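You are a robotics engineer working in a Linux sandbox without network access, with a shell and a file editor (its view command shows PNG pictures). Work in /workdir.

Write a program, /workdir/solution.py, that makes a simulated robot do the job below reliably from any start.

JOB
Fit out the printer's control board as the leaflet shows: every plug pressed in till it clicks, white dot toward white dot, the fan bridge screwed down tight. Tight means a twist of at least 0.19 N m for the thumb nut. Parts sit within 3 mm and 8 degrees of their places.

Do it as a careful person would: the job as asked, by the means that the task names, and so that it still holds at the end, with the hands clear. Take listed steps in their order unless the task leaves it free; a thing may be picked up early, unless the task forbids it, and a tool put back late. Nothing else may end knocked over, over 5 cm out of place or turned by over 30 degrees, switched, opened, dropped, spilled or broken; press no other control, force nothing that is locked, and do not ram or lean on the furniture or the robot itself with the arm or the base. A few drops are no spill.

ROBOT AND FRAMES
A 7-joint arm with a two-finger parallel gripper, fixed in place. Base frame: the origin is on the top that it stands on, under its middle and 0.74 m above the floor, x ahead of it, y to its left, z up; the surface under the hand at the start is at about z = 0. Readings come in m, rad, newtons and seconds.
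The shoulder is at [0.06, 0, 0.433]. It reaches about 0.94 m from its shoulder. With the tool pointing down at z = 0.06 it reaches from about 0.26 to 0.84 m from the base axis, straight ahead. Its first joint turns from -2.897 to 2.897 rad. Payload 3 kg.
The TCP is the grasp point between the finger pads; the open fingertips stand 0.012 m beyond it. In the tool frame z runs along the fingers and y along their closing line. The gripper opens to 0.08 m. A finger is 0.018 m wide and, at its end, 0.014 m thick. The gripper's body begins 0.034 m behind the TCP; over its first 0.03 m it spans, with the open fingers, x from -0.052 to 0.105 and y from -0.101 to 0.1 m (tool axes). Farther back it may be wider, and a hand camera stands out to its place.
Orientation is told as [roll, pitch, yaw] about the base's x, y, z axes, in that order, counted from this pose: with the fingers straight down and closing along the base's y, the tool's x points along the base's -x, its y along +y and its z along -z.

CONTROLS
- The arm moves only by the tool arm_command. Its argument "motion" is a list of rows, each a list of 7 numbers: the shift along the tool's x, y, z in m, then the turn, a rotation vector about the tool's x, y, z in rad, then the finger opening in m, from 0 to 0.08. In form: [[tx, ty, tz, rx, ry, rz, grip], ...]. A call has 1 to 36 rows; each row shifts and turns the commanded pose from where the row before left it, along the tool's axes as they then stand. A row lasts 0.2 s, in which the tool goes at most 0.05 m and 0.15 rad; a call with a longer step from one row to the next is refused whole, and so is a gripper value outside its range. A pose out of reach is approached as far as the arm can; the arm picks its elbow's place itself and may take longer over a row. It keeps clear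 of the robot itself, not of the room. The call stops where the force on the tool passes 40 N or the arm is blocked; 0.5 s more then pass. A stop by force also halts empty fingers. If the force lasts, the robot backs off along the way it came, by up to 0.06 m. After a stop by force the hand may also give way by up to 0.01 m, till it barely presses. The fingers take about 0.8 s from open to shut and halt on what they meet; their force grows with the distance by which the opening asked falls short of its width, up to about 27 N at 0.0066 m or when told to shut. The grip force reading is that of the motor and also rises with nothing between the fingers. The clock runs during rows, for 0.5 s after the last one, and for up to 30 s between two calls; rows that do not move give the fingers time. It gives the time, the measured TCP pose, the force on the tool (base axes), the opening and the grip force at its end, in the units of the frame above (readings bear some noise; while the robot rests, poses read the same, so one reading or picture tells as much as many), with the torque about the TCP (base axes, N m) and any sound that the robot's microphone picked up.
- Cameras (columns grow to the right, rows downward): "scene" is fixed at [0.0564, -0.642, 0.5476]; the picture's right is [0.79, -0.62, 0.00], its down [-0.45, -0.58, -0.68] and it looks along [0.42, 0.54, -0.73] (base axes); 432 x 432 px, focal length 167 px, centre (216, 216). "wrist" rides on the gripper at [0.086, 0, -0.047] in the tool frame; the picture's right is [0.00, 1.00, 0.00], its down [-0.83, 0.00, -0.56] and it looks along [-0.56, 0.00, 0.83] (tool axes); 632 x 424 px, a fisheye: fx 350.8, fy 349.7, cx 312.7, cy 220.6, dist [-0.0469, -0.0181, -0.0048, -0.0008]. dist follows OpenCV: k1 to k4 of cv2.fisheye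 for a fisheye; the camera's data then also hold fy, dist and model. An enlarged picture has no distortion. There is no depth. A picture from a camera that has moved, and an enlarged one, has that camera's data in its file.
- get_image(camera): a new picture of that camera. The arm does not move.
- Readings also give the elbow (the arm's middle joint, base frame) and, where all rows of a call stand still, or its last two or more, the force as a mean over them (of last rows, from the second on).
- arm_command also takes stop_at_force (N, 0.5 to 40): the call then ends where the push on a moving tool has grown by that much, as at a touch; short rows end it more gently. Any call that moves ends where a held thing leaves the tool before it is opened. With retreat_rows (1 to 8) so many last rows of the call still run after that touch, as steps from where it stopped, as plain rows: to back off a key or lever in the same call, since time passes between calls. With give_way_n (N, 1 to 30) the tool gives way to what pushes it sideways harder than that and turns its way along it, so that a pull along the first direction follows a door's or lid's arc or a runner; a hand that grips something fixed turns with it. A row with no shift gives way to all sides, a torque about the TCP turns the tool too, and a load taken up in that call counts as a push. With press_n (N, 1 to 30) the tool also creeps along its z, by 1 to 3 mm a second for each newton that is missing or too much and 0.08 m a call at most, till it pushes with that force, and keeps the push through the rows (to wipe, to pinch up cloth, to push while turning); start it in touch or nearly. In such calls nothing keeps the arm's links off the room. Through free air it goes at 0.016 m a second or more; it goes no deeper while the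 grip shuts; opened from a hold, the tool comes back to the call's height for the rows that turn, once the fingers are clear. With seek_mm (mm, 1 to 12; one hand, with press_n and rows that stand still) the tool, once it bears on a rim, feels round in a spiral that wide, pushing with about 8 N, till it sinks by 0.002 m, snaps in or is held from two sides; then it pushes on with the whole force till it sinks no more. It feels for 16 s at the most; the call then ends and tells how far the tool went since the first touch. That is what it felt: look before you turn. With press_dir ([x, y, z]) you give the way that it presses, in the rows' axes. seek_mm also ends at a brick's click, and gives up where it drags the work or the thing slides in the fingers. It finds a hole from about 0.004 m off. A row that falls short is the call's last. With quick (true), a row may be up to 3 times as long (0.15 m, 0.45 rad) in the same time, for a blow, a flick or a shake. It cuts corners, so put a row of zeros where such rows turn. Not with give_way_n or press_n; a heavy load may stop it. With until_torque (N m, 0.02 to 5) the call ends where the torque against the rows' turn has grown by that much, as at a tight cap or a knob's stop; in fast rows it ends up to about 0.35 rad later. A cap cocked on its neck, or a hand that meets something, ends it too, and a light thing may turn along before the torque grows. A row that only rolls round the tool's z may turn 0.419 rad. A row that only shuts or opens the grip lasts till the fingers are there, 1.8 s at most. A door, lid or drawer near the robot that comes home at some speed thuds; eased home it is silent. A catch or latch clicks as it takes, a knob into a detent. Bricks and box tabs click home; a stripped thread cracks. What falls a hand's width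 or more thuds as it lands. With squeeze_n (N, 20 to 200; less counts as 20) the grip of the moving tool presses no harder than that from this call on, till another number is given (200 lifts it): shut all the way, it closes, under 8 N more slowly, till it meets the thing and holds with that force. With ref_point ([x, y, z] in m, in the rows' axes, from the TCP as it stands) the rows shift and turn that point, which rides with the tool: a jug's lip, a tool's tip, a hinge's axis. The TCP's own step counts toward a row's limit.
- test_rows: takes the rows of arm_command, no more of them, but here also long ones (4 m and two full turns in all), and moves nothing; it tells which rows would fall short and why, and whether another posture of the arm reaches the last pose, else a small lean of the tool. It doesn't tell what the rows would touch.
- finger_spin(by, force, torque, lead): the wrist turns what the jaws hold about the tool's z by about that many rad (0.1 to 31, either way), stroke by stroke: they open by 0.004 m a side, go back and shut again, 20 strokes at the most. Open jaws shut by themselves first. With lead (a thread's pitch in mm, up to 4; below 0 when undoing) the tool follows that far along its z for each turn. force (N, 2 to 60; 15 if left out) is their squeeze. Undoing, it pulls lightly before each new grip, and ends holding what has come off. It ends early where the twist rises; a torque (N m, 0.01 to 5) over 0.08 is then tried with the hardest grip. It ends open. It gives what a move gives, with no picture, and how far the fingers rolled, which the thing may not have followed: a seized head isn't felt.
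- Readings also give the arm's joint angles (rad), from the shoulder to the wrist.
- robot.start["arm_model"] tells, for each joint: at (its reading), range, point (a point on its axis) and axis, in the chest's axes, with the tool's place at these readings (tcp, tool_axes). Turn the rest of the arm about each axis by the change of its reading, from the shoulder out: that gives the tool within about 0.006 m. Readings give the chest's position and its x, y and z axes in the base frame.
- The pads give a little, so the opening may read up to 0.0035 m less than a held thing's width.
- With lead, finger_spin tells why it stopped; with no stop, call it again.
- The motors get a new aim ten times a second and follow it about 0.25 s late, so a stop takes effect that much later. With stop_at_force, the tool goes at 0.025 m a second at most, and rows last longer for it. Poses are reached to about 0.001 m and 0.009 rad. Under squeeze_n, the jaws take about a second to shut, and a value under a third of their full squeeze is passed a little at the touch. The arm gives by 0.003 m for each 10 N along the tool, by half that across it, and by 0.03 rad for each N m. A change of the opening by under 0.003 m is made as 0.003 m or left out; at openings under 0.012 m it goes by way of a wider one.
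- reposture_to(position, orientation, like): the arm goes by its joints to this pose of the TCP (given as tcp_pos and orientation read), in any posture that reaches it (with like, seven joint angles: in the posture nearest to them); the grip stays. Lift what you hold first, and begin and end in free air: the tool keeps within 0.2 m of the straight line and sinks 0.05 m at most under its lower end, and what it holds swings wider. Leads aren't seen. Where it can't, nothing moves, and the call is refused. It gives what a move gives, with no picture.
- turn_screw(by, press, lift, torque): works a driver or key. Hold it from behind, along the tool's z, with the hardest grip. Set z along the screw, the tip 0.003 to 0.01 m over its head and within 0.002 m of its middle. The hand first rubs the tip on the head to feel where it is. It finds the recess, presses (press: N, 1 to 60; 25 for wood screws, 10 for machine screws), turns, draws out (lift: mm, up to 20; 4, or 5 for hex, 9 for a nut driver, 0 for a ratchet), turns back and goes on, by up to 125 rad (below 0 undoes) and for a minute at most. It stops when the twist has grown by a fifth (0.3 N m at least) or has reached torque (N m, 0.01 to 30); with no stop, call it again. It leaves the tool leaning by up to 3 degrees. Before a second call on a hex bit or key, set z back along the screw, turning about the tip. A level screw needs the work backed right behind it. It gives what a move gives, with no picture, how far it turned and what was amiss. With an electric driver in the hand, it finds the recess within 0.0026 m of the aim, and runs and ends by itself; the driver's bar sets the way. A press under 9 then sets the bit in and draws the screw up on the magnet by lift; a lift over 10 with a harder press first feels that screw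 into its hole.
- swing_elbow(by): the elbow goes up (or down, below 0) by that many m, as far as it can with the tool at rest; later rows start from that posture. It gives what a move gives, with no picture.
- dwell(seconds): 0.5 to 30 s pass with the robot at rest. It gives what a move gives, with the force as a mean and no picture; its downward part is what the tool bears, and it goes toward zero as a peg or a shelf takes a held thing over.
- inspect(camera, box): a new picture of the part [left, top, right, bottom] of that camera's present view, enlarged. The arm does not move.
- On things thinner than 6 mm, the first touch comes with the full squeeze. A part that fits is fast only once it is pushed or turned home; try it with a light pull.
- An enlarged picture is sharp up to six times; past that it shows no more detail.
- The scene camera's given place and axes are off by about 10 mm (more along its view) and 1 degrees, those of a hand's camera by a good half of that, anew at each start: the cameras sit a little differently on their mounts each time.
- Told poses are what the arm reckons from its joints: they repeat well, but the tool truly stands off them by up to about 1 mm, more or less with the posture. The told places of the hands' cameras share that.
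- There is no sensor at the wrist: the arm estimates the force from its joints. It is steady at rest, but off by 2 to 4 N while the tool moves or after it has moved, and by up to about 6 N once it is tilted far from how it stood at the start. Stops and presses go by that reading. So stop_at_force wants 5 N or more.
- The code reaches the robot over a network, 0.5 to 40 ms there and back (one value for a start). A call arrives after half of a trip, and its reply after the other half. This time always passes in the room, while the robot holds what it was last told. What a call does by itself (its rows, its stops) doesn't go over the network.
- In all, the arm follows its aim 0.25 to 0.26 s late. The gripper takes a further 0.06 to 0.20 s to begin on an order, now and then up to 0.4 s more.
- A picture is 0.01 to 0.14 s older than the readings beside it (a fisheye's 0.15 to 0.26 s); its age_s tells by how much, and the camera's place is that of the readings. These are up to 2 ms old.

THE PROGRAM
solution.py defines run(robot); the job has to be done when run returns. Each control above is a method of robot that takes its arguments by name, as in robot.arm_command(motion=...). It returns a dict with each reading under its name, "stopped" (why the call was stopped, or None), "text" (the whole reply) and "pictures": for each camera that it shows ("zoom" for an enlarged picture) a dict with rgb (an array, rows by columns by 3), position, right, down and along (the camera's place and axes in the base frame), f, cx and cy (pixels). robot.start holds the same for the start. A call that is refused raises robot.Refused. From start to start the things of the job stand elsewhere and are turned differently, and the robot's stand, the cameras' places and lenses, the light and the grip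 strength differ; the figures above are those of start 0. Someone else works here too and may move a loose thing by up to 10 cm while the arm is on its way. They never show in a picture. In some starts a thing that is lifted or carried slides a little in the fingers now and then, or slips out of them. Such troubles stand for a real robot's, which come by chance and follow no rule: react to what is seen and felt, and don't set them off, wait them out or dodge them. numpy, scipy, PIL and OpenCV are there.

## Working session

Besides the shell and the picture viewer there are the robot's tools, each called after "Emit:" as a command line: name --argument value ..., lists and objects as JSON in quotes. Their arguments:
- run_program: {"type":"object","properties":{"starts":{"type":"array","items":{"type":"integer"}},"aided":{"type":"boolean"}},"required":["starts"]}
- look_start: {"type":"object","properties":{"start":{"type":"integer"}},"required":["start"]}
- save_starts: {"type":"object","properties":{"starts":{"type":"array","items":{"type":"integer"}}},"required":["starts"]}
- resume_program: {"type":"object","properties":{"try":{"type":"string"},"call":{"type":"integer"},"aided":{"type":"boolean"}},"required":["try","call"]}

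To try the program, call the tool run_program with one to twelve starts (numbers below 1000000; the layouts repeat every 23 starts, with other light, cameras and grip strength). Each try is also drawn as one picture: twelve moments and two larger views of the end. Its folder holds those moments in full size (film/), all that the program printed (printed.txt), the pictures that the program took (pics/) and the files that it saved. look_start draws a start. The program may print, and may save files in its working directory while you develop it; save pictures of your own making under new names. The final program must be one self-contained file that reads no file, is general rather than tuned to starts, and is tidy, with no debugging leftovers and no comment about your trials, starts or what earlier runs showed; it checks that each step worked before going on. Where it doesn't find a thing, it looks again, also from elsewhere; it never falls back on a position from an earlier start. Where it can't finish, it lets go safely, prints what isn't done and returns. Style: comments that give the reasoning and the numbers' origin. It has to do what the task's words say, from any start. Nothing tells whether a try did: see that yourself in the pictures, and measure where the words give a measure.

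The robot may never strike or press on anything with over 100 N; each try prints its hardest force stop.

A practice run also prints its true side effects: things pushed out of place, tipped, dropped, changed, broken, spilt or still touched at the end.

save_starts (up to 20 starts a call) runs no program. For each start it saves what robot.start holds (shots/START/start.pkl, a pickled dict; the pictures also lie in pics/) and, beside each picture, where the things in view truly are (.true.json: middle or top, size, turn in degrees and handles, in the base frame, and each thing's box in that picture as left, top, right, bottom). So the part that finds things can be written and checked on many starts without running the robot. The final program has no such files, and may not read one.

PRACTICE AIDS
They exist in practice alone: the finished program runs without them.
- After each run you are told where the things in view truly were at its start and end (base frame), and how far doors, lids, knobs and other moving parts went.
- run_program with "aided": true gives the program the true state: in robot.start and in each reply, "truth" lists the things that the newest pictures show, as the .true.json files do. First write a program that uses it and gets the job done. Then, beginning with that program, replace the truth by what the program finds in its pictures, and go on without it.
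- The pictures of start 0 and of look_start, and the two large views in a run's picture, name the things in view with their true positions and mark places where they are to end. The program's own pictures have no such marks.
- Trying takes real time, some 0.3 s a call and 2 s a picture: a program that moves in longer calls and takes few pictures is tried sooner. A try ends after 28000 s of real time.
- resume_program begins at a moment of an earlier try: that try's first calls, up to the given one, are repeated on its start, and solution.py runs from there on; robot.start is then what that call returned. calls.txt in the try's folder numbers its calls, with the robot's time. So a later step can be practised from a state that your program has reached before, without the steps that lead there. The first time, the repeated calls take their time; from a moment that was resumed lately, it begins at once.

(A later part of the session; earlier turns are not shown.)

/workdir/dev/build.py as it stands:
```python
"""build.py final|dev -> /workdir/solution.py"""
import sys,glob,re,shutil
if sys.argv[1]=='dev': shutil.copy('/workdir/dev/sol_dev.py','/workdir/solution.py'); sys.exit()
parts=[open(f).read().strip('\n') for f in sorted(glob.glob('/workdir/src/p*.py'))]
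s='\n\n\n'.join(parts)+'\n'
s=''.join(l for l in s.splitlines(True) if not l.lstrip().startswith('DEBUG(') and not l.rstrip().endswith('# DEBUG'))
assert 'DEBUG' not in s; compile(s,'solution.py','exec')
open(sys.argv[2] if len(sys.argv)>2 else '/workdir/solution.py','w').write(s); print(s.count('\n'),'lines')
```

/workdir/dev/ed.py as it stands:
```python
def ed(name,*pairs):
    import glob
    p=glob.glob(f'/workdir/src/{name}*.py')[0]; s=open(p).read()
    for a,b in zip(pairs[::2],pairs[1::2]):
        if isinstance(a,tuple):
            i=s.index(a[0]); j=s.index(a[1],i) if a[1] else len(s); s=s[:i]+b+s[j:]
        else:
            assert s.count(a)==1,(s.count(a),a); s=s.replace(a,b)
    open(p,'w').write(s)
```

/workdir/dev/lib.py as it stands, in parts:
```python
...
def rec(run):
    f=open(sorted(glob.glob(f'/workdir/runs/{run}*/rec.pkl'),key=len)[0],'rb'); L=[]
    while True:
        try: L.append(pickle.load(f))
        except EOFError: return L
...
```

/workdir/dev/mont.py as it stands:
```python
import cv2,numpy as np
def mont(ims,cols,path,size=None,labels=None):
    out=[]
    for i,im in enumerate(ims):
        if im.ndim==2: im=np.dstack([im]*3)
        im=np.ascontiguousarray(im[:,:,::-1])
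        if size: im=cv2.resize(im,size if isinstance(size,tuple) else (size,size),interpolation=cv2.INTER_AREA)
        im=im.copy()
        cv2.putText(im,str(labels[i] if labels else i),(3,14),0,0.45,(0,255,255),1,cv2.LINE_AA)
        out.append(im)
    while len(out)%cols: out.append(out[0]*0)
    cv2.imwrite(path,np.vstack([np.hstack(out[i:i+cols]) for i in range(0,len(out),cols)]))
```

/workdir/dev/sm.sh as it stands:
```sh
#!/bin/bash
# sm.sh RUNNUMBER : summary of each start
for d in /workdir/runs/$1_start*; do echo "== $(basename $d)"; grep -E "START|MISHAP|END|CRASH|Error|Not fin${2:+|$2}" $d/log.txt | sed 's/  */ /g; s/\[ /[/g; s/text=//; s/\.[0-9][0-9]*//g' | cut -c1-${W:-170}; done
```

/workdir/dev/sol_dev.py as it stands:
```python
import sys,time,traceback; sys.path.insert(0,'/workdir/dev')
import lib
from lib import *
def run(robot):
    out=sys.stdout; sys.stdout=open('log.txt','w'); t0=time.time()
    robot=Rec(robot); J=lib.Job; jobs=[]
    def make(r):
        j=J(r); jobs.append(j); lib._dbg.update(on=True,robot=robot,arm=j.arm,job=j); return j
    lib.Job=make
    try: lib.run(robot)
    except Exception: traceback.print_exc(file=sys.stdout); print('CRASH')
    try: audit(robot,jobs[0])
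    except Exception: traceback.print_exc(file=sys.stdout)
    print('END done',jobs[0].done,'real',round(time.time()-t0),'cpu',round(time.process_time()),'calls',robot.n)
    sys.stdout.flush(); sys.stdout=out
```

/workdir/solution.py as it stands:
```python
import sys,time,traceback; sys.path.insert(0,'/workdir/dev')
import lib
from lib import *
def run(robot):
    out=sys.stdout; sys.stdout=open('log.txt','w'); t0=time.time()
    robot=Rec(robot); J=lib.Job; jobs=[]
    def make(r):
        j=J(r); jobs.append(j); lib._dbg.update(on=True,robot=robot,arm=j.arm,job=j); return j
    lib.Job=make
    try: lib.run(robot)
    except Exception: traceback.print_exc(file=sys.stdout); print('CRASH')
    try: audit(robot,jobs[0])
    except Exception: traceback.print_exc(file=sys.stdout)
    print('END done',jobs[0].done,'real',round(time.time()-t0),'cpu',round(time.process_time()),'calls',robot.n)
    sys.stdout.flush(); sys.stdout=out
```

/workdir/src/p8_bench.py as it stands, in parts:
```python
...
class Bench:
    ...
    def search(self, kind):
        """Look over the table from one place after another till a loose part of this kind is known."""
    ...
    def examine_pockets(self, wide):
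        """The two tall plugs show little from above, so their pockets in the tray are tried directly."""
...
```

Emit:
run_program --starts '[1,2,4,5,6,7,8,9,10,11,12,13]' --aided true

```text
start 1: the program ran to its end; ended at 46 s after 46 calls; force stops 0; side effects: none; picture: runs/021_start1/film.png
truly, at the start (base frame, m): fan bridge middle [0.419, 0.085, 0.007], turned -90.0 degrees; white spacer middle [0.277, 0.373, 0.017], turned 114.0 degrees; white spacer middle [0.575, 0.07, 0.017], turned -114.0 degrees; blue motor driver middle [0.347, 0.141, 0.008], turned 29.0 degrees; blue motor driver middle [0.599, 0.171, 0.008], turned 90.0 degrees; blue motor driver middle [0.371, 0.244, 0.012], turned -118.0 degrees; blue motor driver middle [0.264, 0.083, 0.008], turned 19.0 degrees; gold motor driver middle [0.299, 0.434, 0.008], turned 26.0 degrees; green terminal plug middle [0.665, 0.106, 0.008], turned -43.0 degrees; green terminal plug middle [0.856, 0.16, 0.008], turned -34.0 degrees; green terminal plug middle [0.552, 0.133, 0.008], turned -113.0 degrees; red fuse middle [0.494, 0.104, 0.003], turned 40.0 degrees; yellow fuse middle [0.745, 0.27, 0.009], turned 29.0 degrees; orange relay middle [0.34, 0.505, 0.009], turned -98.0 degrees; wireless module middle [0.831, 0.3, 0.026], turned 2.0 degrees; teal firmware stick middle [0.808, 0.229, 0.027], turned 2.0 degrees
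truly, at the end (base frame, m): fan bridge middle [0.419, 0.085, 0.007], turned -90.0 degrees; white spacer middle [0.277, 0.373, 0.017], turned 114.0 degrees; white spacer middle [0.575, 0.07, 0.017], turned -114.0 degrees; blue motor driver middle [0.347, 0.141, 0.008], turned 29.0 degrees; blue motor driver middle [0.599, 0.171, 0.008], turned 90.0 degrees; blue motor driver middle [0.371, 0.244, 0.012], turned -118.0 degrees; blue motor driver middle [0.264, 0.083, 0.008], turned 19.0 degrees; gold motor driver middle [0.299, 0.434, 0.008], turned 26.0 degrees; green terminal plug middle [0.665, 0.106, 0.008], turned -43.0 degrees; green terminal plug middle [0.856, 0.16, 0.008], turned -34.0 degrees; green terminal plug middle [0.552, 0.133, 0.008], turned -113.0 degrees; red fuse middle [0.494, 0.104, 0.003], turned 40.0 degrees; yellow fuse middle [0.745, 0.27, 0.009], turned 29.0 degrees; orange relay middle [0.34, 0.505, 0.009], turned -98.0 degrees; wireless module middle [0.831, 0.3, 0.026], turned 2.0 degrees; teal firmware stick middle [0.808, 0.229, 0.027], turned 2.0 degrees

start 2: the program ran to its end; ended at 50 s after 42 calls; force stops 0; side effects: none; picture: runs/021_start2/film.png
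truly, at the start (base frame, m): fan bridge middle [0.366, -0.27, 0.007], turned -45.0 degrees; white spacer middle [0.452, -0.383, 0.017], turned -154.0 degrees; white spacer middle [0.628, -0.174, 0.017], turned 142.0 degrees; blue motor driver middle [0.378, 0.074, 0.008], turned -59.0 degrees; blue motor driver middle [0.377, -0.372, 0.008], turned 80.0 degrees; blue motor driver middle [0.5, -0.047, 0.008], turned -106.0 degrees; blue motor driver middle [0.218, -0.122, 0.008], turned 165.0 degrees; gold motor driver middle [0.3, -0.364, 0.008], turned -95.0 degrees; green terminal plug middle [0.632, -0.239, 0.008], turned -46.0 degrees; green terminal plug middle [0.471, -0.423, 0.008], turned -123.0 degrees; green terminal plug middle [0.729, -0.245, 0.008], turned 79.0 degrees; red fuse middle [0.706, -0.468, 0.005], turned -87.0 degrees; yellow fuse middle [0.513, -0.386, 0.003], turned -148.0 degrees; orange relay middle [0.168, -0.138, 0.009], turned 21.0 degrees; wireless module middle [0.713, -0.414, 0.026], turned -46.0 degrees; teal firmware stick middle [0.645, -0.444, 0.027], turned -46.0 degrees
truly, at the end (base frame, m): fan bridge middle [0.366, -0.27, 0.007], turned -45.0 degrees; white spacer middle [0.452, -0.383, 0.017], turned -154.0 degrees; white spacer middle [0.628, -0.174, 0.017], turned 142.0 degrees; blue motor driver middle [0.378, 0.074, 0.008], turned -59.0 degrees; blue motor driver middle [0.377, -0.372, 0.008], turned 80.0 degrees; blue motor driver middle [0.5, -0.047, 0.008], turned -106.0 degrees; blue motor driver middle [0.218, -0.122, 0.008], turned 165.0 degrees; gold motor driver middle [0.3, -0.364, 0.008], turned -95.0 degrees; green terminal plug middle [0.632, -0.239, 0.008], turned -46.0 degrees; green terminal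 plug middle [0.471, -0.423, 0.008], turned -123.0 degrees; green terminal plug middle [0.729, -0.245, 0.008], turned 79.0 degrees; red fuse middle [0.706, -0.468, 0.005], turned -87.0 degrees; yellow fuse middle [0.513, -0.386, 0.003], turned -148.0 degrees; orange relay middle [0.168, -0.138, 0.009], turned 21.0 degrees; wireless module middle [0.713, -0.414, 0.026], turned -46.0 degrees; teal firmware stick middle [0.645, -0.444, 0.027], turned -46.0 degrees

start 4: the program ran to its end; ended at 49 s after 43 calls; force stops 0; side effects: none; picture: runs/021_start4/film.png
truly, at the start (base frame, m): fan bridge middle [0.405, -0.234, 0.007], turned -45.0 degrees; white spacer middle [0.242, -0.07, 0.017], turned 125.0 degrees; white spacer middle [0.626, -0.411, 0.017], turned 58.0 degrees; blue motor driver middle [0.408, 0.109, 0.008], turned -177.0 degrees; blue motor driver middle [0.519, 0.007, 0.008], turned 7.0 degrees; blue motor driver middle [0.281, -0.301, 0.008], turned -85.0 degrees; blue motor driver middle [0.471, 0.074, 0.008], turned 38.0 degrees; gold motor driver middle [0.192, -0.128, 0.008], turned 132.0 degrees; green terminal plug middle [0.348, -0.36, 0.008], turned -157.0 degrees; green terminal plug middle [0.503, -0.566, 0.008], turned 26.0 degrees; green terminal plug middle [0.571, -0.355, 0.008], turned 22.0 degrees; red fuse middle [0.668, -0.463, 0.003], turned -159.0 degrees; yellow fuse middle [0.543, -0.313, 0.003], turned 46.0 degrees; orange relay middle [0.379, 0.066, 0.009], turned -48.0 degrees; wireless module middle [0.781, -0.365, 0.026], turned -44.0 degrees; teal firmware stick middle [0.714, -0.398, 0.027], turned -44.0 degrees
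truly, at the end (base frame, m): fan bridge middle [0.405, -0.234, 0.007], turned -45.0 degrees; white spacer middle [0.242, -0.07, 0.017], turned 125.0 degrees; white spacer middle [0.626, -0.411, 0.017], turned 58.0 degrees; blue motor driver middle [0.408, 0.109, 0.008], turned -177.0 degrees; blue motor driver middle [0.519, 0.007, 0.008], turned 7.0 degrees; blue motor driver middle [0.281, -0.301, 0.008], turned -85.0 degrees; blue motor driver middle [0.471, 0.074, 0.008], turned 38.0 degrees; gold motor driver middle [0.192, -0.128, 0.008], turned 132.0 degrees; green terminal plug middle [0.348, -0.36, 0.008], turned -157.0 degrees; green terminal plug middle [0.503, -0.566, 0.008], turned 26.0 degrees; green terminal plug middle [0.571, -0.355, 0.008], turned 22.0 degrees; red fuse middle [0.668, -0.463, 0.003], turned -159.0 degrees; yellow fuse middle [0.543, -0.313, 0.003], turned 46.0 degrees; orange relay middle [0.379, 0.066, 0.009], turned -48.0 degrees; wireless module middle [0.781, -0.365, 0.026], turned -44.0 degrees; teal firmware stick middle [0.714, -0.398, 0.027], turned -44.0 degrees

start 5: the program ran to its end; ended at 44 s after 38 calls; force stops 0; side effects: none; picture: runs/021_start5/film.png
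truly, at the start (base frame, m): fan bridge middle [0.472, 0.305, 0.007], turned -135.0 degrees; white spacer middle [0.531, 0.483, 0.017], turned -27.0 degrees; white spacer middle [0.249, 0.09, 0.017], turned -50.0 degrees; blue motor driver middle [0.633, 0.537, 0.008], turned -23.0 degrees; blue motor driver middle [0.476, 0.421, 0.008], turned 92.0 degrees; blue motor driver middle [0.786, 0.328, 0.008], turned -75.0 degrees; blue motor driver middle [0.554, 0.338, 0.009], turned 142.0 degrees; gold motor driver middle [0.579, 0.419, 0.008], turned -45.0 degrees; green terminal plug middle [0.335, -0.127, 0.008], turned -16.0 degrees; green terminal plug middle [0.457, -0.037, 0.008], turned 168.0 degrees; green terminal plug middle [0.233, -0.072, 0.008], turned -171.0 degrees; red fuse middle [0.349, 0.274, 0.003], turned 80.0 degrees; yellow fuse middle [0.402, 0.17, 0.003], turned 146.0 degrees; orange relay middle [0.359, 0.339, 0.009], turned 145.0 degrees; wireless module middle [0.336, -0.025, 0.026], turned -135.0 degrees; teal firmware stick middle [0.304, 0.042, 0.027], turned -135.0 degrees
truly, at the end (base frame, m): fan bridge middle [0.472, 0.305, 0.007], turned -135.0 degrees; white spacer middle [0.531, 0.483, 0.017], turned -27.0 degrees; white spacer middle [0.249, 0.09, 0.017], turned -50.0 degrees; blue motor driver middle [0.633, 0.537, 0.008], turned -23.0 degrees; blue motor driver middle [0.476, 0.421, 0.008], turned 92.0 degrees; blue motor driver middle [0.786, 0.328, 0.008], turned -75.0 degrees; blue motor driver middle [0.554, 0.338, 0.009], turned 142.0 degrees; gold motor driver middle [0.579, 0.419, 0.008], turned -45.0 degrees; green terminal plug middle [0.335, -0.127, 0.008], turned -16.0 degrees; green terminal plug middle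 [0.457, -0.037, 0.008], turned 168.0 degrees; green terminal plug middle [0.233, -0.072, 0.008], turned -171.0 degrees; red fuse middle [0.349, 0.274, 0.003], turned 80.0 degrees; yellow fuse middle [0.402, 0.17, 0.003], turned 146.0 degrees; orange relay middle [0.359, 0.339, 0.009], turned 145.0 degrees; wireless module middle [0.336, -0.025, 0.026], turned -135.0 degrees; teal firmware stick middle [0.304, 0.042, 0.027], turned -135.0 degrees

start 6: the program ran to its end; ended at 48 s after 46 calls; force stops 0; side effects: none; picture: runs/021_start6/film.png
truly, at the start (base frame, m): fan bridge middle [0.344, 0.092, 0.007], turned -86.0 degrees; white spacer middle [0.467, 0.103, 0.017], turned -8.0 degrees; white spacer middle [0.603, 0.391, 0.017], turned -34.0 degrees; blue motor driver middle [0.191, 0.387, 0.008], turned 134.0 degrees; blue motor driver middle [-0.014, 0.324, 0.008], turned 161.0 degrees; blue motor driver middle [0.08, 0.368, 0.008], turned 177.0 degrees; blue motor driver middle [0.24, 0.159, 0.008], turned 148.0 degrees; gold motor driver middle [0.265, 0.238, 0.011], turned 144.0 degrees; green terminal plug middle [0.809, 0.186, 0.008], turned -10.0 degrees; green terminal plug middle [0.517, 0.159, 0.008], turned -170.0 degrees; green terminal plug middle [0.681, 0.157, 0.008], turned -86.0 degrees; red fuse middle [0.366, 0.385, 0.007], turned -84.0 degrees; yellow fuse middle [0.596, 0.116, 0.003], turned -119.0 degrees; orange relay middle [0.254, 0.316, 0.009], turned -174.0 degrees; wireless module middle [0.726, 0.297, 0.026], turned -5.0 degrees; teal firmware stick middle [0.696, 0.229, 0.027], turned -5.0 degrees
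truly, at the end (base frame, m): fan bridge middle [0.344, 0.092, 0.007], turned -86.0 degrees; white spacer middle [0.467, 0.103, 0.017], turned -8.0 degrees; white spacer middle [0.603, 0.391, 0.017], turned -34.0 degrees; blue motor driver middle [0.191, 0.387, 0.008], turned 134.0 degrees; blue motor driver middle [-0.014, 0.324, 0.008], turned 161.0 degrees; blue motor driver middle [0.08, 0.368, 0.008], turned 177.0 degrees; blue motor driver middle [0.24, 0.159, 0.008], turned 148.0 degrees; gold motor driver middle [0.265, 0.238, 0.011], turned 144.0 degrees; green terminal plug middle [0.809, 0.186, 0.008], turned -10.0 degrees; green terminal plug middle [0.517, 0.159, 0.008], turned -170.0 degrees; green terminal plug middle [0.681, 0.157, 0.008], turned -86.0 degrees; red fuse middle [0.366, 0.385, 0.007], turned -84.0 degrees; yellow fuse middle [0.596, 0.116, 0.003], turned -119.0 degrees; orange relay middle [0.254, 0.316, 0.009], turned -174.0 degrees; wireless module middle [0.726, 0.297, 0.026], turned -5.0 degrees; teal firmware stick middle [0.696, 0.229, 0.027], turned -5.0 degrees

start 7: the program ran to its end; ended at 47 s after 46 calls; force stops 0; side effects: none; picture: runs/021_start7/film.png
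truly, at the start (base frame, m): fan bridge middle [0.0, -0.4, 0.007], turned 2.0 degrees; white spacer middle [0.358, -0.192, 0.017], turned -14.0 degrees; white spacer middle [0.176, -0.657, 0.017], turned -147.0 degrees; blue motor driver middle [0.203, -0.256, 0.015], turned -142.0 degrees; blue motor driver middle [0.077, -0.236, 0.008], turned 103.0 degrees; blue motor driver middle [0.331, -0.286, 0.008], turned -165.0 degrees; blue motor driver middle [0.138, -0.259, 0.014], turned 99.0 degrees; gold motor driver middle [0.347, -0.374, 0.009], turned -32.0 degrees; green terminal plug middle [0.345, -0.566, 0.009], turned 0.0 degrees; green terminal plug middle [0.303, -0.788, 0.014], turned -29.0 degrees; green terminal plug middle [0.089, -0.763, 0.008], turned -166.0 degrees; red fuse middle [0.193, -0.618, 0.003], turned 179.0 degrees; yellow fuse middle [0.075, -0.601, 0.003], turned 35.0 degrees; orange relay middle [0.264, -0.213, 0.012], turned -3.0 degrees; wireless module middle [0.355, -0.774, 0.026], turned -81.0 degrees; teal firmware stick middle [0.282, -0.761, 0.027], turned -81.0 degrees
truly, at the end (base frame, m): fan bridge middle [0.0, -0.4, 0.007], turned 2.0 degrees; white spacer middle [0.358, -0.192, 0.017], turned -14.0 degrees; white spacer middle [0.176, -0.657, 0.017], turned -147.0 degrees; blue motor driver middle [0.203, -0.256, 0.015], turned -142.0 degrees; blue motor driver middle [0.077, -0.236, 0.008], turned 103.0 degrees; blue motor driver middle [0.331, -0.286, 0.008], turned -165.0 degrees; blue motor driver middle [0.138, -0.259, 0.014], turned 99.0 degrees; gold motor driver middle [0.347, -0.374, 0.009], turned -32.0 degrees; green terminal plug middle [0.345, -0.566, 0.009], turned 0.0 degrees; green terminal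 plug middle [0.303, -0.788, 0.014], turned -29.0 degrees; green terminal plug middle [0.089, -0.763, 0.008], turned -166.0 degrees; red fuse middle [0.193, -0.618, 0.003], turned 179.0 degrees; yellow fuse middle [0.075, -0.601, 0.003], turned 35.0 degrees; orange relay middle [0.264, -0.213, 0.012], turned -3.0 degrees; wireless module middle [0.355, -0.774, 0.026], turned -81.0 degrees; teal firmware stick middle [0.282, -0.761, 0.027], turned -81.0 degrees

start 8: the program ran to its end; ended at 50 s after 48 calls; force stops 0; side effects: none; picture: runs/021_start8/film.png
truly, at the start (base frame, m): fan bridge middle [0.394, -0.485, 0.007], turned 141.0 degrees; white spacer middle [0.368, 0.008, 0.017], turned -55.0 degrees; white spacer middle [0.832, -0.349, 0.017], turned 90.0 degrees; blue motor driver middle [0.51, -0.041, 0.008], turned 118.0 degrees; blue motor driver middle [0.274, -0.216, 0.008], turned -105.0 degrees; blue motor driver middle [0.39, 0.092, 0.008], turned -148.0 degrees; blue motor driver middle [0.473, 0.006, 0.008], turned -35.0 degrees; gold motor driver middle [0.15, -0.137, 0.008], turned -134.0 degrees; green terminal plug middle [0.498, -0.351, 0.008], turned 138.0 degrees; green terminal plug middle [0.679, -0.237, 0.008], turned 55.0 degrees; green terminal plug middle [0.692, -0.174, 0.008], turned -116.0 degrees; red fuse middle [0.598, -0.147, 0.003], turned 77.0 degrees; yellow fuse middle [0.381, -0.288, 0.003], turned 28.0 degrees; orange relay middle [0.253, -0.268, 0.009], turned 157.0 degrees; wireless module middle [0.667, -0.437, 0.026], turned -42.0 degrees; teal firmware stick middle [0.602, -0.473, 0.027], turned -42.0 degrees
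truly, at the end (base frame, m): fan bridge middle [0.394, -0.485, 0.007], turned 141.0 degrees; white spacer middle [0.368, 0.008, 0.017], turned -55.0 degrees; white spacer middle [0.832, -0.349, 0.017], turned 90.0 degrees; blue motor driver middle [0.51, -0.041, 0.008], turned 118.0 degrees; blue motor driver middle [0.274, -0.216, 0.008], turned -105.0 degrees; blue motor driver middle [0.39, 0.092, 0.008], turned -148.0 degrees; gold motor driver middle [0.15, -0.137, 0.008], turned -134.0 degrees; green terminal plug middle [0.498, -0.351, 0.008], turned 138.0 degrees; green terminal plug middle [0.679, -0.237, 0.008], turned 55.0 degrees; red fuse middle [0.598, -0.147, 0.003], turned 77.0 degrees; yellow fuse middle [0.381, -0.288, 0.003], turned 28.0 degrees; orange relay middle [0.253, -0.268, 0.009], turned 157.0 degrees; wireless module middle [0.667, -0.437, 0.026], turned -42.0 degrees; teal firmware stick middle [0.602, -0.473, 0.027], turned -42.0 degrees; thumb nut middle [0.322, -0.238, 0.007], turned 152.0 degrees; thumb nut middle [0.767, -0.33, 0.007], turned -162.0 degrees

start 9: the program ran to its end; ended at 46 s after 45 calls; force stops 0; side effects: none; picture: runs/021_start9/film.png
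truly, at the start (base frame, m): fan bridge middle [0.527, -0.087, 0.007], turned -79.0 degrees; white spacer middle [0.294, 0.252, 0.017], turned 60.0 degrees; white spacer middle [0.631, -0.029, 0.017], turned 163.0 degrees; blue motor driver middle [0.369, -0.027, 0.008], turned 53.0 degrees; blue motor driver middle [0.375, 0.287, 0.008], turned 87.0 degrees; blue motor driver middle [0.41, 0.041, 0.008], turned 143.0 degrees; blue motor driver middle [0.366, 0.093, 0.011], turned 148.0 degrees; gold motor driver middle [0.269, 0.203, 0.008], turned -59.0 degrees; green terminal plug middle [0.662, 0.262, 0.008], turned 25.0 degrees; green terminal plug middle [0.622, 0.134, 0.012], turned 180.0 degrees; green terminal plug middle [0.642, 0.088, 0.008], turned -126.0 degrees; red fuse middle [0.426, -0.01, 0.003], turned -46.0 degrees; yellow fuse middle [0.803, -0.048, 0.003], turned -69.0 degrees; orange relay middle [0.248, 0.021, 0.015], turned -84.0 degrees; wireless module middle [0.849, 0.157, 0.026], turned -5.0 degrees; teal firmware stick middle [0.818, 0.089, 0.027], turned -5.0 degrees
truly, at the end (base frame, m): fan bridge middle [0.527, -0.087, 0.007], turned -79.0 degrees; white spacer middle [0.294, 0.252, 0.017], turned 60.0 degrees; white spacer middle [0.631, -0.029, 0.017], turned 163.0 degrees; blue motor driver middle [0.369, -0.027, 0.008], turned 53.0 degrees; blue motor driver middle [0.375, 0.287, 0.008], turned 87.0 degrees; blue motor driver middle [0.41, 0.041, 0.008], turned 143.0 degrees; blue motor driver middle [0.366, 0.093, 0.011], turned 148.0 degrees; gold motor driver middle [0.269, 0.203, 0.008], turned -59.0 degrees; green terminal plug middle [0.662, 0.262, 0.008], turned 25.0 degrees; green terminal plug middle [0.622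, 0.134, 0.012], turned 180.0 degrees; green terminal plug middle [0.642, 0.088, 0.008], turned -126.0 degrees; red fuse middle [0.426, -0.01, 0.003], turned -46.0 degrees; yellow fuse middle [0.803, -0.048, 0.003], turned -69.0 degrees; orange relay middle [0.248, 0.021, 0.015], turned -84.0 degrees; wireless module middle [0.849, 0.157, 0.026], turned -5.0 degrees; teal firmware stick middle [0.818, 0.089, 0.027], turned -5.0 degrees

start 10: the program ran to its end; ended at 48 s after 46 calls; force stops 0; side effects: none; picture: runs/021_start10/film.png
truly, at the start (base frame, m): fan bridge middle [0.067, -0.435, 0.007], turned -90.0 degrees; white spacer middle [0.026, -0.575, 0.017], turned -57.0 degrees; white spacer middle [0.29, -0.7, 0.017], turned 156.0 degrees; blue motor driver middle [0.391, -0.295, 0.008], turned -98.0 degrees; blue motor driver middle [0.158, -0.303, 0.008], turned 148.0 degrees; blue motor driver middle [0.297, -0.478, 0.011], turned -51.0 degrees; gold motor driver middle [-0.014, -0.331, 0.008], turned 63.0 degrees; green terminal plug middle [0.066, -0.649, 0.008], turned 174.0 degrees; green terminal plug middle [0.285, -0.613, 0.008], turned -165.0 degrees; green terminal plug middle [-0.105, -0.638, 0.008], turned 43.0 degrees; red fuse middle [0.204, -0.65, 0.009], turned -95.0 degrees; yellow fuse middle [0.12, -0.484, 0.007], turned 178.0 degrees; orange relay middle [0.056, -0.222, 0.009], turned -59.0 degrees; wireless module middle [0.157, -0.78, 0.026], turned -101.0 degrees; teal firmware stick middle [0.093, -0.742, 0.027], turned -101.0 degrees; thumb nut middle [0.297, -0.371, 0.007], turned -12.0 degrees
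truly, at the end (base frame, m): fan bridge middle [0.067, -0.435, 0.007], turned -90.0 degrees; white spacer middle [0.026, -0.575, 0.017], turned -57.0 degrees; white spacer middle [0.29, -0.7, 0.017], turned 156.0 degrees; blue motor driver middle [0.158, -0.303, 0.008], turned 148.0 degrees; blue motor driver middle [0.297, -0.478, 0.011], turned -51.0 degrees; blue motor driver middle [0.174, -0.025, 0.008], turned 46.0 degrees; gold motor driver middle [-0.014, -0.331, 0.008], turned 63.0 degrees; green terminal plug middle [0.066, -0.649, 0.008], turned 174.0 degrees; green terminal plug middle [0.285, -0.613, 0.008], turned -165.0 degrees; green terminal plug middle [-0.105, -0.638, 0.008], turned 43.0 degrees; red fuse middle [0.204, -0.65, 0.009], turned -95.0 degrees; yellow fuse middle [0.12, -0.484, 0.007], turned 178.0 degrees; orange relay middle [0.056, -0.222, 0.009], turned -59.0 degrees; wireless module middle [0.157, -0.78, 0.026], turned -101.0 degrees; teal firmware stick middle [0.093, -0.742, 0.027], turned -101.0 degrees; thumb nut middle [0.297, -0.371, 0.007], turned -12.0 degrees

start 11: the program ran to its end; ended at 44 s after 41 calls; force stops 0; side effects: none; picture: runs/021_start11/film.png
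truly, at the start (base frame, m): fan bridge middle [0.384, -0.385, 0.007], turned 123.0 degrees; white spacer middle [0.357, -0.189, 0.017], turned -88.0 degrees; white spacer middle [0.515, -0.376, 0.017], turned 102.0 degrees; blue motor driver middle [0.32, -0.103, 0.013], turned -46.0 degrees; blue motor driver middle [0.478, 0.109, 0.008], turned 166.0 degrees; blue motor driver middle [0.345, 0.148, 0.008], turned -154.0 degrees; blue motor driver middle [0.468, 0.017, 0.008], turned 104.0 degrees; gold motor driver middle [0.457, -0.276, 0.008], turned 36.0 degrees; green terminal plug middle [0.567, -0.369, 0.008], turned 131.0 degrees; green terminal plug middle [0.662, -0.224, 0.012], turned -167.0 degrees; green terminal plug middle [0.735, -0.314, 0.008], turned -121.0 degrees; red fuse middle [0.537, -0.503, 0.003], turned -18.0 degrees; yellow fuse middle [0.781, -0.334, 0.003], turned 38.0 degrees; orange relay middle [0.651, -0.158, 0.011], turned 69.0 degrees; wireless module middle [0.78, -0.45, 0.026], turned -42.0 degrees; teal firmware stick middle [0.714, -0.485, 0.027], turned -42.0 degrees
truly, at the end (base frame, m): fan bridge middle [0.384, -0.385, 0.007], turned 123.0 degrees; white spacer middle [0.357, -0.189, 0.017], turned -88.0 degrees; white spacer middle [0.515, -0.376, 0.017], turned 102.0 degrees; blue motor driver middle [0.32, -0.103, 0.013], turned -46.0 degrees; blue motor driver middle [0.478, 0.109, 0.008], turned 166.0 degrees; blue motor driver middle [0.345, 0.148, 0.008], turned -154.0 degrees; blue motor driver middle [0.468, 0.017, 0.008], turned 104.0 degrees; gold motor driver middle [0.457, -0.276, 0.008], turned 36.0 degrees; green terminal plug middle [0.567, -0.369, 0.008], turned 131.0 degrees; green terminal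 plug middle [0.662, -0.224, 0.012], turned -167.0 degrees; green terminal plug middle [0.735, -0.314, 0.008], turned -121.0 degrees; red fuse middle [0.537, -0.503, 0.003], turned -18.0 degrees; yellow fuse middle [0.781, -0.334, 0.003], turned 38.0 degrees; orange relay middle [0.651, -0.158, 0.011], turned 69.0 degrees; wireless module middle [0.78, -0.45, 0.026], turned -42.0 degrees; teal firmware stick middle [0.714, -0.485, 0.027], turned -42.0 degrees

start 12: the program ran to its end; ended at 51 s after 40 calls; force stops 0; side effects: none; picture: runs/021_start12/film.png
truly, at the start (base frame, m): fan bridge middle [0.598, 0.378, 0.007], turned 75.0 degrees; white spacer middle [0.725, 0.091, 0.017], turned 126.0 degrees; white spacer middle [0.502, 0.295, 0.017], turned 122.0 degrees; blue motor driver middle [0.828, 0.039, 0.008], turned 103.0 degrees; blue motor driver middle [0.739, 0.206, 0.015], turned -148.0 degrees; blue motor driver middle [0.691, 0.373, 0.008], turned 92.0 degrees; gold motor driver middle [0.683, 0.254, 0.008], turned -127.0 degrees; green terminal plug middle [0.359, 0.379, 0.008], turned 148.0 degrees; green terminal plug middle [0.339, 0.087, 0.014], turned 108.0 degrees; green terminal plug middle [0.431, 0.074, 0.012], turned 38.0 degrees; red fuse middle [0.255, 0.346, 0.003], turned -72.0 degrees; yellow fuse middle [0.398, 0.442, 0.003], turned 96.0 degrees; orange relay middle [0.715, 0.305, 0.009], turned 31.0 degrees; wireless module middle [0.221, 0.101, 0.026], turned 176.0 degrees; teal firmware stick middle [0.251, 0.169, 0.027], turned 176.0 degrees; thumb nut middle [0.745, 0.356, 0.007], turned -153.0 degrees
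truly, at the end (base frame, m): fan bridge middle [0.598, 0.378, 0.007], turned 75.0 degrees; white spacer middle [0.725, 0.091, 0.017], turned 126.0 degrees; white spacer middle [0.502, 0.295, 0.017], turned 122.0 degrees; blue motor driver middle [0.828, 0.039, 0.008], turned 103.0 degrees; blue motor driver middle [0.739, 0.206, 0.015], turned -148.0 degrees; blue motor driver middle [0.691, 0.373, 0.008], turned 92.0 degrees; blue motor driver middle [0.778, 0.062, 0.008], turned -36.0 degrees; gold motor driver middle [0.683, 0.254, 0.008], turned -127.0 degrees; green terminal plug middle [0.359, 0.379, 0.008], turned 148.0 degrees; green terminal plug middle [0.339, 0.087, 0.014], turned 108.0 degrees; green terminal plug middle [0.431, 0.074, 0.012], turned 38.0 degrees; red fuse middle [0.255, 0.346, 0.003], turned -72.0 degrees; yellow fuse middle [0.398, 0.442, 0.003], turned 96.0 degrees; orange relay middle [0.715, 0.305, 0.009], turned 31.0 degrees; wireless module middle [0.221, 0.101, 0.026], turned 176.0 degrees; teal firmware stick middle [0.251, 0.169, 0.027], turned 176.0 degrees

start 13: the program ran to its end; ended at 44 s after 44 calls; force stops 0; side effects: none; picture: runs/021_start13/film.png
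truly, at the start (base frame, m): fan bridge middle [0.472, 0.235, 0.007], turned -135.0 degrees; white spacer middle [0.485, 0.335, 0.017], turned 26.0 degrees; white spacer middle [0.569, 0.367, 0.017], turned -10.0 degrees; blue motor driver middle [0.675, 0.226, 0.011], turned 73.0 degrees; blue motor driver middle [0.835, 0.221, 0.008], turned -134.0 degrees; blue motor driver middle [0.778, 0.296, 0.012], turned -28.0 degrees; blue motor driver middle [0.444, 0.363, 0.008], turned 78.0 degrees; gold motor driver middle [0.543, 0.451, 0.008], turned 61.0 degrees; green terminal plug middle [0.322, 0.131, 0.008], turned -173.0 degrees; green terminal plug middle [0.363, 0.227, 0.008], turned 76.0 degrees; green terminal plug middle [0.288, 0.297, 0.008], turned -108.0 degrees; red fuse middle [0.435, 0.095, 0.007], turned -128.0 degrees; yellow fuse middle [0.377, -0.107, 0.009], turned -66.0 degrees; orange relay middle [0.647, 0.262, 0.009], turned -47.0 degrees; wireless module middle [0.338, -0.133, 0.026], turned -115.0 degrees; teal firmware stick middle [0.286, -0.081, 0.027], turned -115.0 degrees
truly, at the end (base frame, m): fan bridge middle [0.472, 0.235, 0.007], turned -135.0 degrees; white spacer middle [0.485, 0.335, 0.017], turned 26.0 degrees; white spacer middle [0.569, 0.367, 0.017], turned -10.0 degrees; blue motor driver middle [0.675, 0.226, 0.011], turned 73.0 degrees; blue motor driver middle [0.835, 0.221, 0.008], turned -134.0 degrees; blue motor driver middle [0.778, 0.296, 0.012], turned -28.0 degrees; blue motor driver middle [0.444, 0.363, 0.008], turned 78.0 degrees; gold motor driver middle [0.543, 0.451, 0.008], turned 61.0 degrees; green terminal plug middle [0.322, 0.131, 0.008], turned -173.0 degrees; green terminal plug middle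 [0.363, 0.227, 0.008], turned 76.0 degrees; green terminal plug middle [0.288, 0.297, 0.008], turned -108.0 degrees; red fuse middle [0.435, 0.095, 0.007], turned -128.0 degrees; yellow fuse middle [0.377, -0.107, 0.009], turned -66.0 degrees; orange relay middle [0.647, 0.262, 0.009], turned -47.0 degrees; wireless module middle [0.338, -0.133, 0.026], turned -115.0 degrees; teal firmware stick middle [0.286, -0.081, 0.027], turned -115.0 degrees
```

```bash
cd /workdir; grep -A30 Traceback runs/021_start1/log.txt | tail -14 | cut -c1-200; grep -h START runs/021*/log.txt | cut -c1-80
```

```text
  File "/workdir/src/pa_job.py", line 379, in run
    job.work()
    ~~~~~~~~^^
  File "/workdir/src/pa_job.py", line 359, in work
    self.bench.survey()
    ~~~~~~~~~~~~~~~~~^^
  File "/workdir/src/p8_bench.py", line 391, in survey
    self.examine_pockets()
    ~~~~~~~~~~~~~~~~~~~~^^
TypeError: Bench.examine_pockets() missing 1 required positional argument: 'wide'
CRASH
[29 c44] final 
AUDIT blue  [-153, -158, -2] 29 | blue  [99, -128, -2] 90 | blue  [-129, -55, 2] -118 | blue  [-236, -216, -2] 19 | fan b [-81, -214, -3] -90 | gold  [-202, 135, -2] 26 | green [165, -193, -2] -43 | g
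END done 0 real 87 cpu 14 calls 46
```

```bash
cd /workdir/dev; python - <<'E'
from ed import ed
ed('p8','''            if side > 0:
                self.examine_pockets()
''','')
E
cd ..; rm -rf runs/021_*/{dbg,pics,film}; python dev/build.py final /tmp/f.py; python dev/build.py dev
```

```text
2178 lines
```

Emit:
run_program --starts '[4,7,20,22]' --aided true

```text
start 4: the program ran to its end; ended at 1517 s after 738 calls; force stops 2, the hardest at 62 N; side effects: none; picture: runs/022_start4/film.png
truly, at the start (base frame, m): fan bridge middle [0.405, -0.234, 0.007], turned -45.0 degrees; white spacer middle [0.242, -0.07, 0.017], turned 125.0 degrees; white spacer middle [0.626, -0.411, 0.017], turned 58.0 degrees; blue motor driver middle [0.408, 0.109, 0.008], turned -177.0 degrees; blue motor driver middle [0.519, 0.007, 0.008], turned 7.0 degrees; blue motor driver middle [0.281, -0.301, 0.008], turned -85.0 degrees; blue motor driver middle [0.471, 0.074, 0.008], turned 38.0 degrees; gold motor driver middle [0.192, -0.128, 0.008], turned 132.0 degrees; green terminal plug middle [0.348, -0.36, 0.008], turned -157.0 degrees; green terminal plug middle [0.503, -0.566, 0.008], turned 26.0 degrees; green terminal plug middle [0.571, -0.355, 0.008], turned 22.0 degrees; red fuse middle [0.668, -0.463, 0.003], turned -159.0 degrees; yellow fuse middle [0.543, -0.313, 0.003], turned 46.0 degrees; orange relay middle [0.379, 0.066, 0.009], turned -48.0 degrees; wireless module middle [0.781, -0.365, 0.026], turned -44.0 degrees; teal firmware stick middle [0.714, -0.398, 0.027], turned -44.0 degrees
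truly, at the end (base frame, m): fan bridge middle [0.52, -0.117, 0.052], turned -45.0 degrees; blue motor driver middle [0.52, -0.117, 0.023], turned -44.0 degrees; blue motor driver middle [0.474, -0.071, 0.023], turned -45.0 degrees; blue motor driver middle [0.497, -0.094, 0.024], turned -44.0 degrees; green terminal plug middle [0.438, -0.141, 0.022], turned -45.0 degrees; green terminal plug middle [0.42, -0.123, 0.022], turned -45.0 degrees; green terminal plug middle [0.402, -0.105, 0.022], turned -45.0 degrees; red fuse middle [0.458, -0.161, 0.021], turned -47.0 degrees; yellow fuse middle [0.474, -0.177, 0.022], turned -45.0 degrees; orange relay middle [0.494, -0.196, 0.023], turned -44.0 degrees; wireless module middle [0.515, -0.218, 0.031], turned -45.0 degrees; teal firmware stick middle [0.533, -0.236, 0.032], turned -45.0 degrees; thumb nut middle [0.452, -0.049, 0.056], turned -93.0 degrees; thumb nut middle [0.588, -0.184, 0.056], turned -105.0 degrees; leaflet middle [0.759, -0.004, 0.133], turned -39.0 degrees; driver holder middle [0.29, 0.021, 0.006], turned -45.0 degrees

start 7: the program ran to its end; ended at 685 s after 475 calls; force stops 0; side effects: none; picture: runs/022_start7/film.png
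truly, at the start (base frame, m): fan bridge middle [0.0, -0.4, 0.007], turned 2.0 degrees; white spacer middle [0.358, -0.192, 0.017], turned -14.0 degrees; white spacer middle [0.176, -0.657, 0.017], turned -147.0 degrees; blue motor driver middle [0.203, -0.256, 0.015], turned -142.0 degrees; blue motor driver middle [0.077, -0.236, 0.008], turned 103.0 degrees; blue motor driver middle [0.331, -0.286, 0.008], turned -165.0 degrees; blue motor driver middle [0.138, -0.259, 0.014], turned 99.0 degrees; gold motor driver middle [0.347, -0.374, 0.009], turned -32.0 degrees; green terminal plug middle [0.345, -0.566, 0.009], turned 0.0 degrees; green terminal plug middle [0.303, -0.788, 0.014], turned -29.0 degrees; green terminal plug middle [0.089, -0.763, 0.008], turned -166.0 degrees; red fuse middle [0.193, -0.618, 0.003], turned 179.0 degrees; yellow fuse middle [0.075, -0.601, 0.003], turned 35.0 degrees; orange relay middle [0.264, -0.213, 0.012], turned -3.0 degrees; wireless module middle [0.355, -0.774, 0.026], turned -81.0 degrees; teal firmware stick middle [0.282, -0.761, 0.027], turned -81.0 degrees
truly, at the end (base frame, m): fan bridge middle [0.066, -0.506, 0.007], turned 60.0 degrees; white spacer middle [0.358, -0.192, 0.017], turned -14.0 degrees; white spacer middle [0.176, -0.657, 0.017], turned -147.0 degrees; blue motor driver middle [0.285, -0.418, 0.023], turned -90.0 degrees; blue motor driver middle [0.285, -0.482, 0.023], turned -91.0 degrees; blue motor driver middle [0.285, -0.386, 0.023], turned -90.0 degrees; blue motor driver middle [0.285, -0.45, 0.023], turned -90.0 degrees; gold motor driver middle [0.285, -0.514, 0.023], turned -90.0 degrees; green terminal plug middle [0.21, -0.358, 0.022], turned -89.0 degrees; green terminal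 plug middle [0.176, -0.891, 0.008], turned 104.0 degrees; green terminal plug middle [0.21, -0.384, 0.022], turned -90.0 degrees; red fuse middle [0.193, -0.618, 0.003], turned 179.0 degrees; yellow fuse middle [0.075, -0.601, 0.003], turned 35.0 degrees; orange relay middle [0.264, -0.213, 0.012], turned -3.0 degrees; wireless module middle [0.353, -0.775, 0.026], turned -81.0 degrees; teal firmware stick middle [0.131, -0.609, 0.021], turned -100.0 degrees

start 20: the program ran to its end; ended at 895 s after 606 calls; force stops 1, the hardest at 198 N; side effects: none; picture: runs/022_start20/film.png
truly, at the start (base frame, m): fan bridge middle [0.55, 0.282, 0.007], turned -180.0 degrees; white spacer middle [0.519, 0.354, 0.017], turned -41.0 degrees; white spacer middle [0.368, 0.044, 0.017], turned -54.0 degrees; blue motor driver middle [0.694, 0.183, 0.008], turned -103.0 degrees; blue motor driver middle [0.721, 0.315, 0.008], turned -56.0 degrees; blue motor driver middle [0.57, 0.049, 0.008], turned 136.0 degrees; green terminal plug middle [0.35, 0.398, 0.008], turned 27.0 degrees; green terminal plug middle [0.175, 0.186, 0.008], turned -153.0 degrees; green terminal plug middle [0.282, 0.378, 0.008], turned 103.0 degrees; red fuse middle [0.308, 0.075, 0.003], turned 58.0 degrees; yellow fuse middle [0.453, 0.372, 0.003], turned -27.0 degrees; orange relay middle [0.698, 0.134, 0.009], turned -9.0 degrees; wireless module middle [0.22, 0.181, 0.026], turned -172.0 degrees; teal firmware stick middle [0.234, 0.254, 0.027], turned -172.0 degrees; thumb nut middle [0.693, 0.367, 0.007], turned 142.0 degrees; thumb nut middle [0.616, 0.362, 0.007], turned 66.0 degrees
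truly, at the end (base frame, m): fan bridge middle [0.471, 0.43, 0.007], turned -160.0 degrees; white spacer middle [0.519, 0.354, 0.017], turned -41.0 degrees; white spacer middle [0.368, 0.044, 0.017], turned -54.0 degrees; blue motor driver middle [0.614, 0.115, 0.023], turned 180.0 degrees; blue motor driver middle [0.582, 0.115, 0.023], turned -180.0 degrees; blue motor driver middle [0.55, 0.115, 0.023], turned 179.0 degrees; blue motor driver middle [0.518, 0.115, 0.023], turned -180.0 degrees; gold motor driver middle [0.486, 0.115, 0.023], turned 179.0 degrees; green terminal plug middle [0.642, 0.19, 0.022], turned -180.0 degrees; green terminal plug middle [0.59, 0.19, 0.022], turned 180.0 degrees; green terminal plug middle [0.616, 0.19, 0.022], turned 180.0 degrees; red fuse middle [0.572, 0.194, 0.016], turned -180.0 degrees; yellow fuse middle [0.453, 0.372, 0.003], turned -27.0 degrees; orange relay middle [0.698, 0.134, 0.009], turned -9.0 degrees; wireless module middle [0.39, 0.35, 0.02], turned 180.0 degrees; teal firmware stick middle [0.234, 0.254, 0.027], turned -172.0 degrees

start 22: the program ran to its end; ended at 1460 s after 784 calls; force stops 0; side effects: none; picture: runs/022_start22/film.png
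truly, at the start (base frame, m): fan bridge middle [0.5, 0.068, 0.007], turned 0.0 degrees; white spacer middle [0.299, 0.035, 0.017], turned 30.0 degrees; white spacer middle [0.76, -0.072, 0.017], turned 72.0 degrees; blue motor driver middle [0.42, 0.305, 0.008], turned 78.0 degrees; blue motor driver middle [0.364, -0.05, 0.008], turned -25.0 degrees; blue motor driver middle [0.301, -0.037, 0.008], turned 165.0 degrees; blue motor driver middle [0.311, 0.301, 0.008], turned 17.0 degrees; gold motor driver middle [0.382, 0.116, 0.012], turned -49.0 degrees; green terminal plug middle [0.883, 0.0, 0.008], turned -1.0 degrees; green terminal plug middle [0.778, 0.1, 0.014], turned -136.0 degrees; green terminal plug middle [0.712, 0.252, 0.008], turned -23.0 degrees; red fuse middle [0.6, 0.002, 0.003], turned 86.0 degrees; yellow fuse middle [0.586, 0.105, 0.005], turned -90.0 degrees; orange relay middle [0.538, 0.104, 0.011], turned -97.0 degrees; wireless module middle [0.822, 0.133, 0.026], turned 2.0 degrees; teal firmware stick middle [0.8, 0.062, 0.027], turned 2.0 degrees
truly, at the end (base frame, m): fan bridge middle [0.501, 0.235, 0.052], turned 0.0 degrees; blue motor driver middle [0.436, 0.235, 0.023], turned 0.0 degrees; blue motor driver middle [0.5, 0.235, 0.023], turned 0.0 degrees; green terminal plug middle [0.46, 0.16, 0.022], turned 0.0 degrees; green terminal plug middle [0.434, 0.16, 0.022], turned 0.0 degrees; green terminal plug middle [0.408, 0.16, 0.022], turned 0.0 degrees; red fuse middle [0.488, 0.16, 0.021], turned -1.0 degrees; yellow fuse middle [0.51, 0.16, 0.02], turned -1.0 degrees; orange relay middle [0.538, 0.16, 0.023], turned 0.0 degrees; wireless module middle [0.568, 0.16, 0.031], turned -1.0 degrees; teal firmware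 stick middle [0.595, 0.16, 0.032], turned 0.0 degrees; thumb nut middle [0.596, 0.235, 0.056], turned -174.0 degrees; thumb nut middle [0.404, 0.235, 0.056], turned -5.0 degrees; leaflet middle [0.407, 0.471, 0.133], turned 13.0 degrees; driver holder middle [0.24, 0.17, 0.006], turned 0.0 degrees; plug holder middle [0.753, 0.095, 0.006], turned 2.0 degrees
```

```bash
cd /workdir; bash dev/sm.sh 022; cat > dev/hard.py <<'E'
from lib import *
import re
for r in sorted(glob.glob(f'/workdir/runs/{sys.argv[1]}_*')):
    L=rec(os.path.basename(r))
    for i,(n,kw,x) in enumerate(L):
        s=x.get('stopped') or ''
        if 'limit' in s or 'block' in s or re.search('thud|crack',str(x.get('heard'))): print(r.split('start')[1],i,n,np.round(np.array(x['tcp_pos'])*1000),s[:60],x.get('heard'))
    print(r.split('start')[1],'grip',np.median([x['finger_force'] for n,kw,x in L if x.get('finger_force',0)>15]))
E
cd dev; python hard.py 022
```

```text
== 022_start20
[31 c44] START count=[3 1 3 1 1 1 1 1 1 1 2] t=41
[45 c69] MISHAP the hand didn't get down to the blue driver at=[536 371. 47] t=85
[305 c542] MISHAP the red fuse didn't click at=[562 191 79] t=800
[318 c565] MISHAP there is no way to take the red fuse at=[468. 429. 78] t=833
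[321 c570] MISHAP there is no way to take the red fuse at=[475 472 243] t=841
[325 c575] MISHAP there is no way to take the red fuse at=[467 515 243] t=847
[328 c579] MISHAP there is no way to take the red fuse at=[459 558 242] t=853
[331 c583] MISHAP there is no way to take the red fuse at=[437 595 243] t=858
[333 c587] MISHAP there is no way to take the red fuse at=[445 552 243] t=867
[335 c590] MISHAP there is no way to take the red fuse at=[453 509 243] t=872
[337 c593] MISHAP there is no way to take the red fuse at=[462 466 243] t=877
[339 c596] MISHAP there is no way to take the red fuse at=[470. 423 243. ] t=882
[342 c600] MISHAP there is no way to take the red fuse at=[478. 380 243] t=887
Not finished, as there is no way to take the red fuse. Not fitted: red fuse, yellow fuse, relay, wireless module, firmware stick, spacer, spacer, fan bridge, thumb nut, t
END done 8 real 696 cpu 81 calls 606
== 022_start22
[35 c46] START count=[4 1 3 1 1 1 1 1 2 1 1] t=42
[72 c115] MISHAP the fingers missed the blue driver at=[311 302 17] t=155
END done 18 real 1183 cpu 59 calls 784
== 022_start4
[34 c44] START count=[3 1 2 1 1 1 1 1 2 1 2] t=37
END done 18 real 1146 cpu 54 calls 738
== 022_start7
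[35 c47] START count=[4 0 3 1 1 1 1 1 2 1 2] t=41
[242 c416] MISHAP the held thing left the tool; the commanded pose is now the measured one at=[253 -757 88] t=603
[249 c428] MISHAP stopped in row 5: the held thing left the tool; the commanded pose is now the measured one at=[-2 -400 71] t=622
[251 c433] MISHAP there is no way to take the green plug at=[6. -443 243] t=627
[253 c436] MISHAP there is no way to take the green plug at=[13 -486. 244. ] t=631
[255 c439] MISHAP there is no way to take the green plug at=[21 -528 242] t=635
[257 c442] MISHAP there is no way to take the green plug at=[30 -571 243] t=640
[259 c445] MISHAP there is no way to take the green plug at=[38 -614 244. ] t=644
[266 c458] MISHAP the held thing left the tool; the commanded pose is now the measured one at=[70 -510 86] t=665
[268 c462] MISHAP there is no way to take the green plug at=[63 -553 243] t=669
[271 c466] MISHAP there is no way to take the green plug at=[56 -597. 243] t=674
[273 c469] MISHAP there is no way to take the green plug at=[49 -640 243] t=678
Not finished, as there is no way to take the green plug. Not fitted: green plug, red fuse, yellow fuse, relay, wireless module, firmware stick, spacer, spacer, fan bridge
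END done 7 real 537 cpu 61 calls 475
20 541 arm_command [563. 192.  32.] stopped in row 23: the force on the tool passed its limit at None
20 grip 28.0
22 grip 28.0
4 683 finger_spin [446. -46.  72.] the force on the tool passed its limit at 62 N (the readings None
4 720 finger_spin [ 592. -180.   75.] the force on the tool passed its limit at 52 N (the readings None
4 grip 36.0
7 grip 41.0
```

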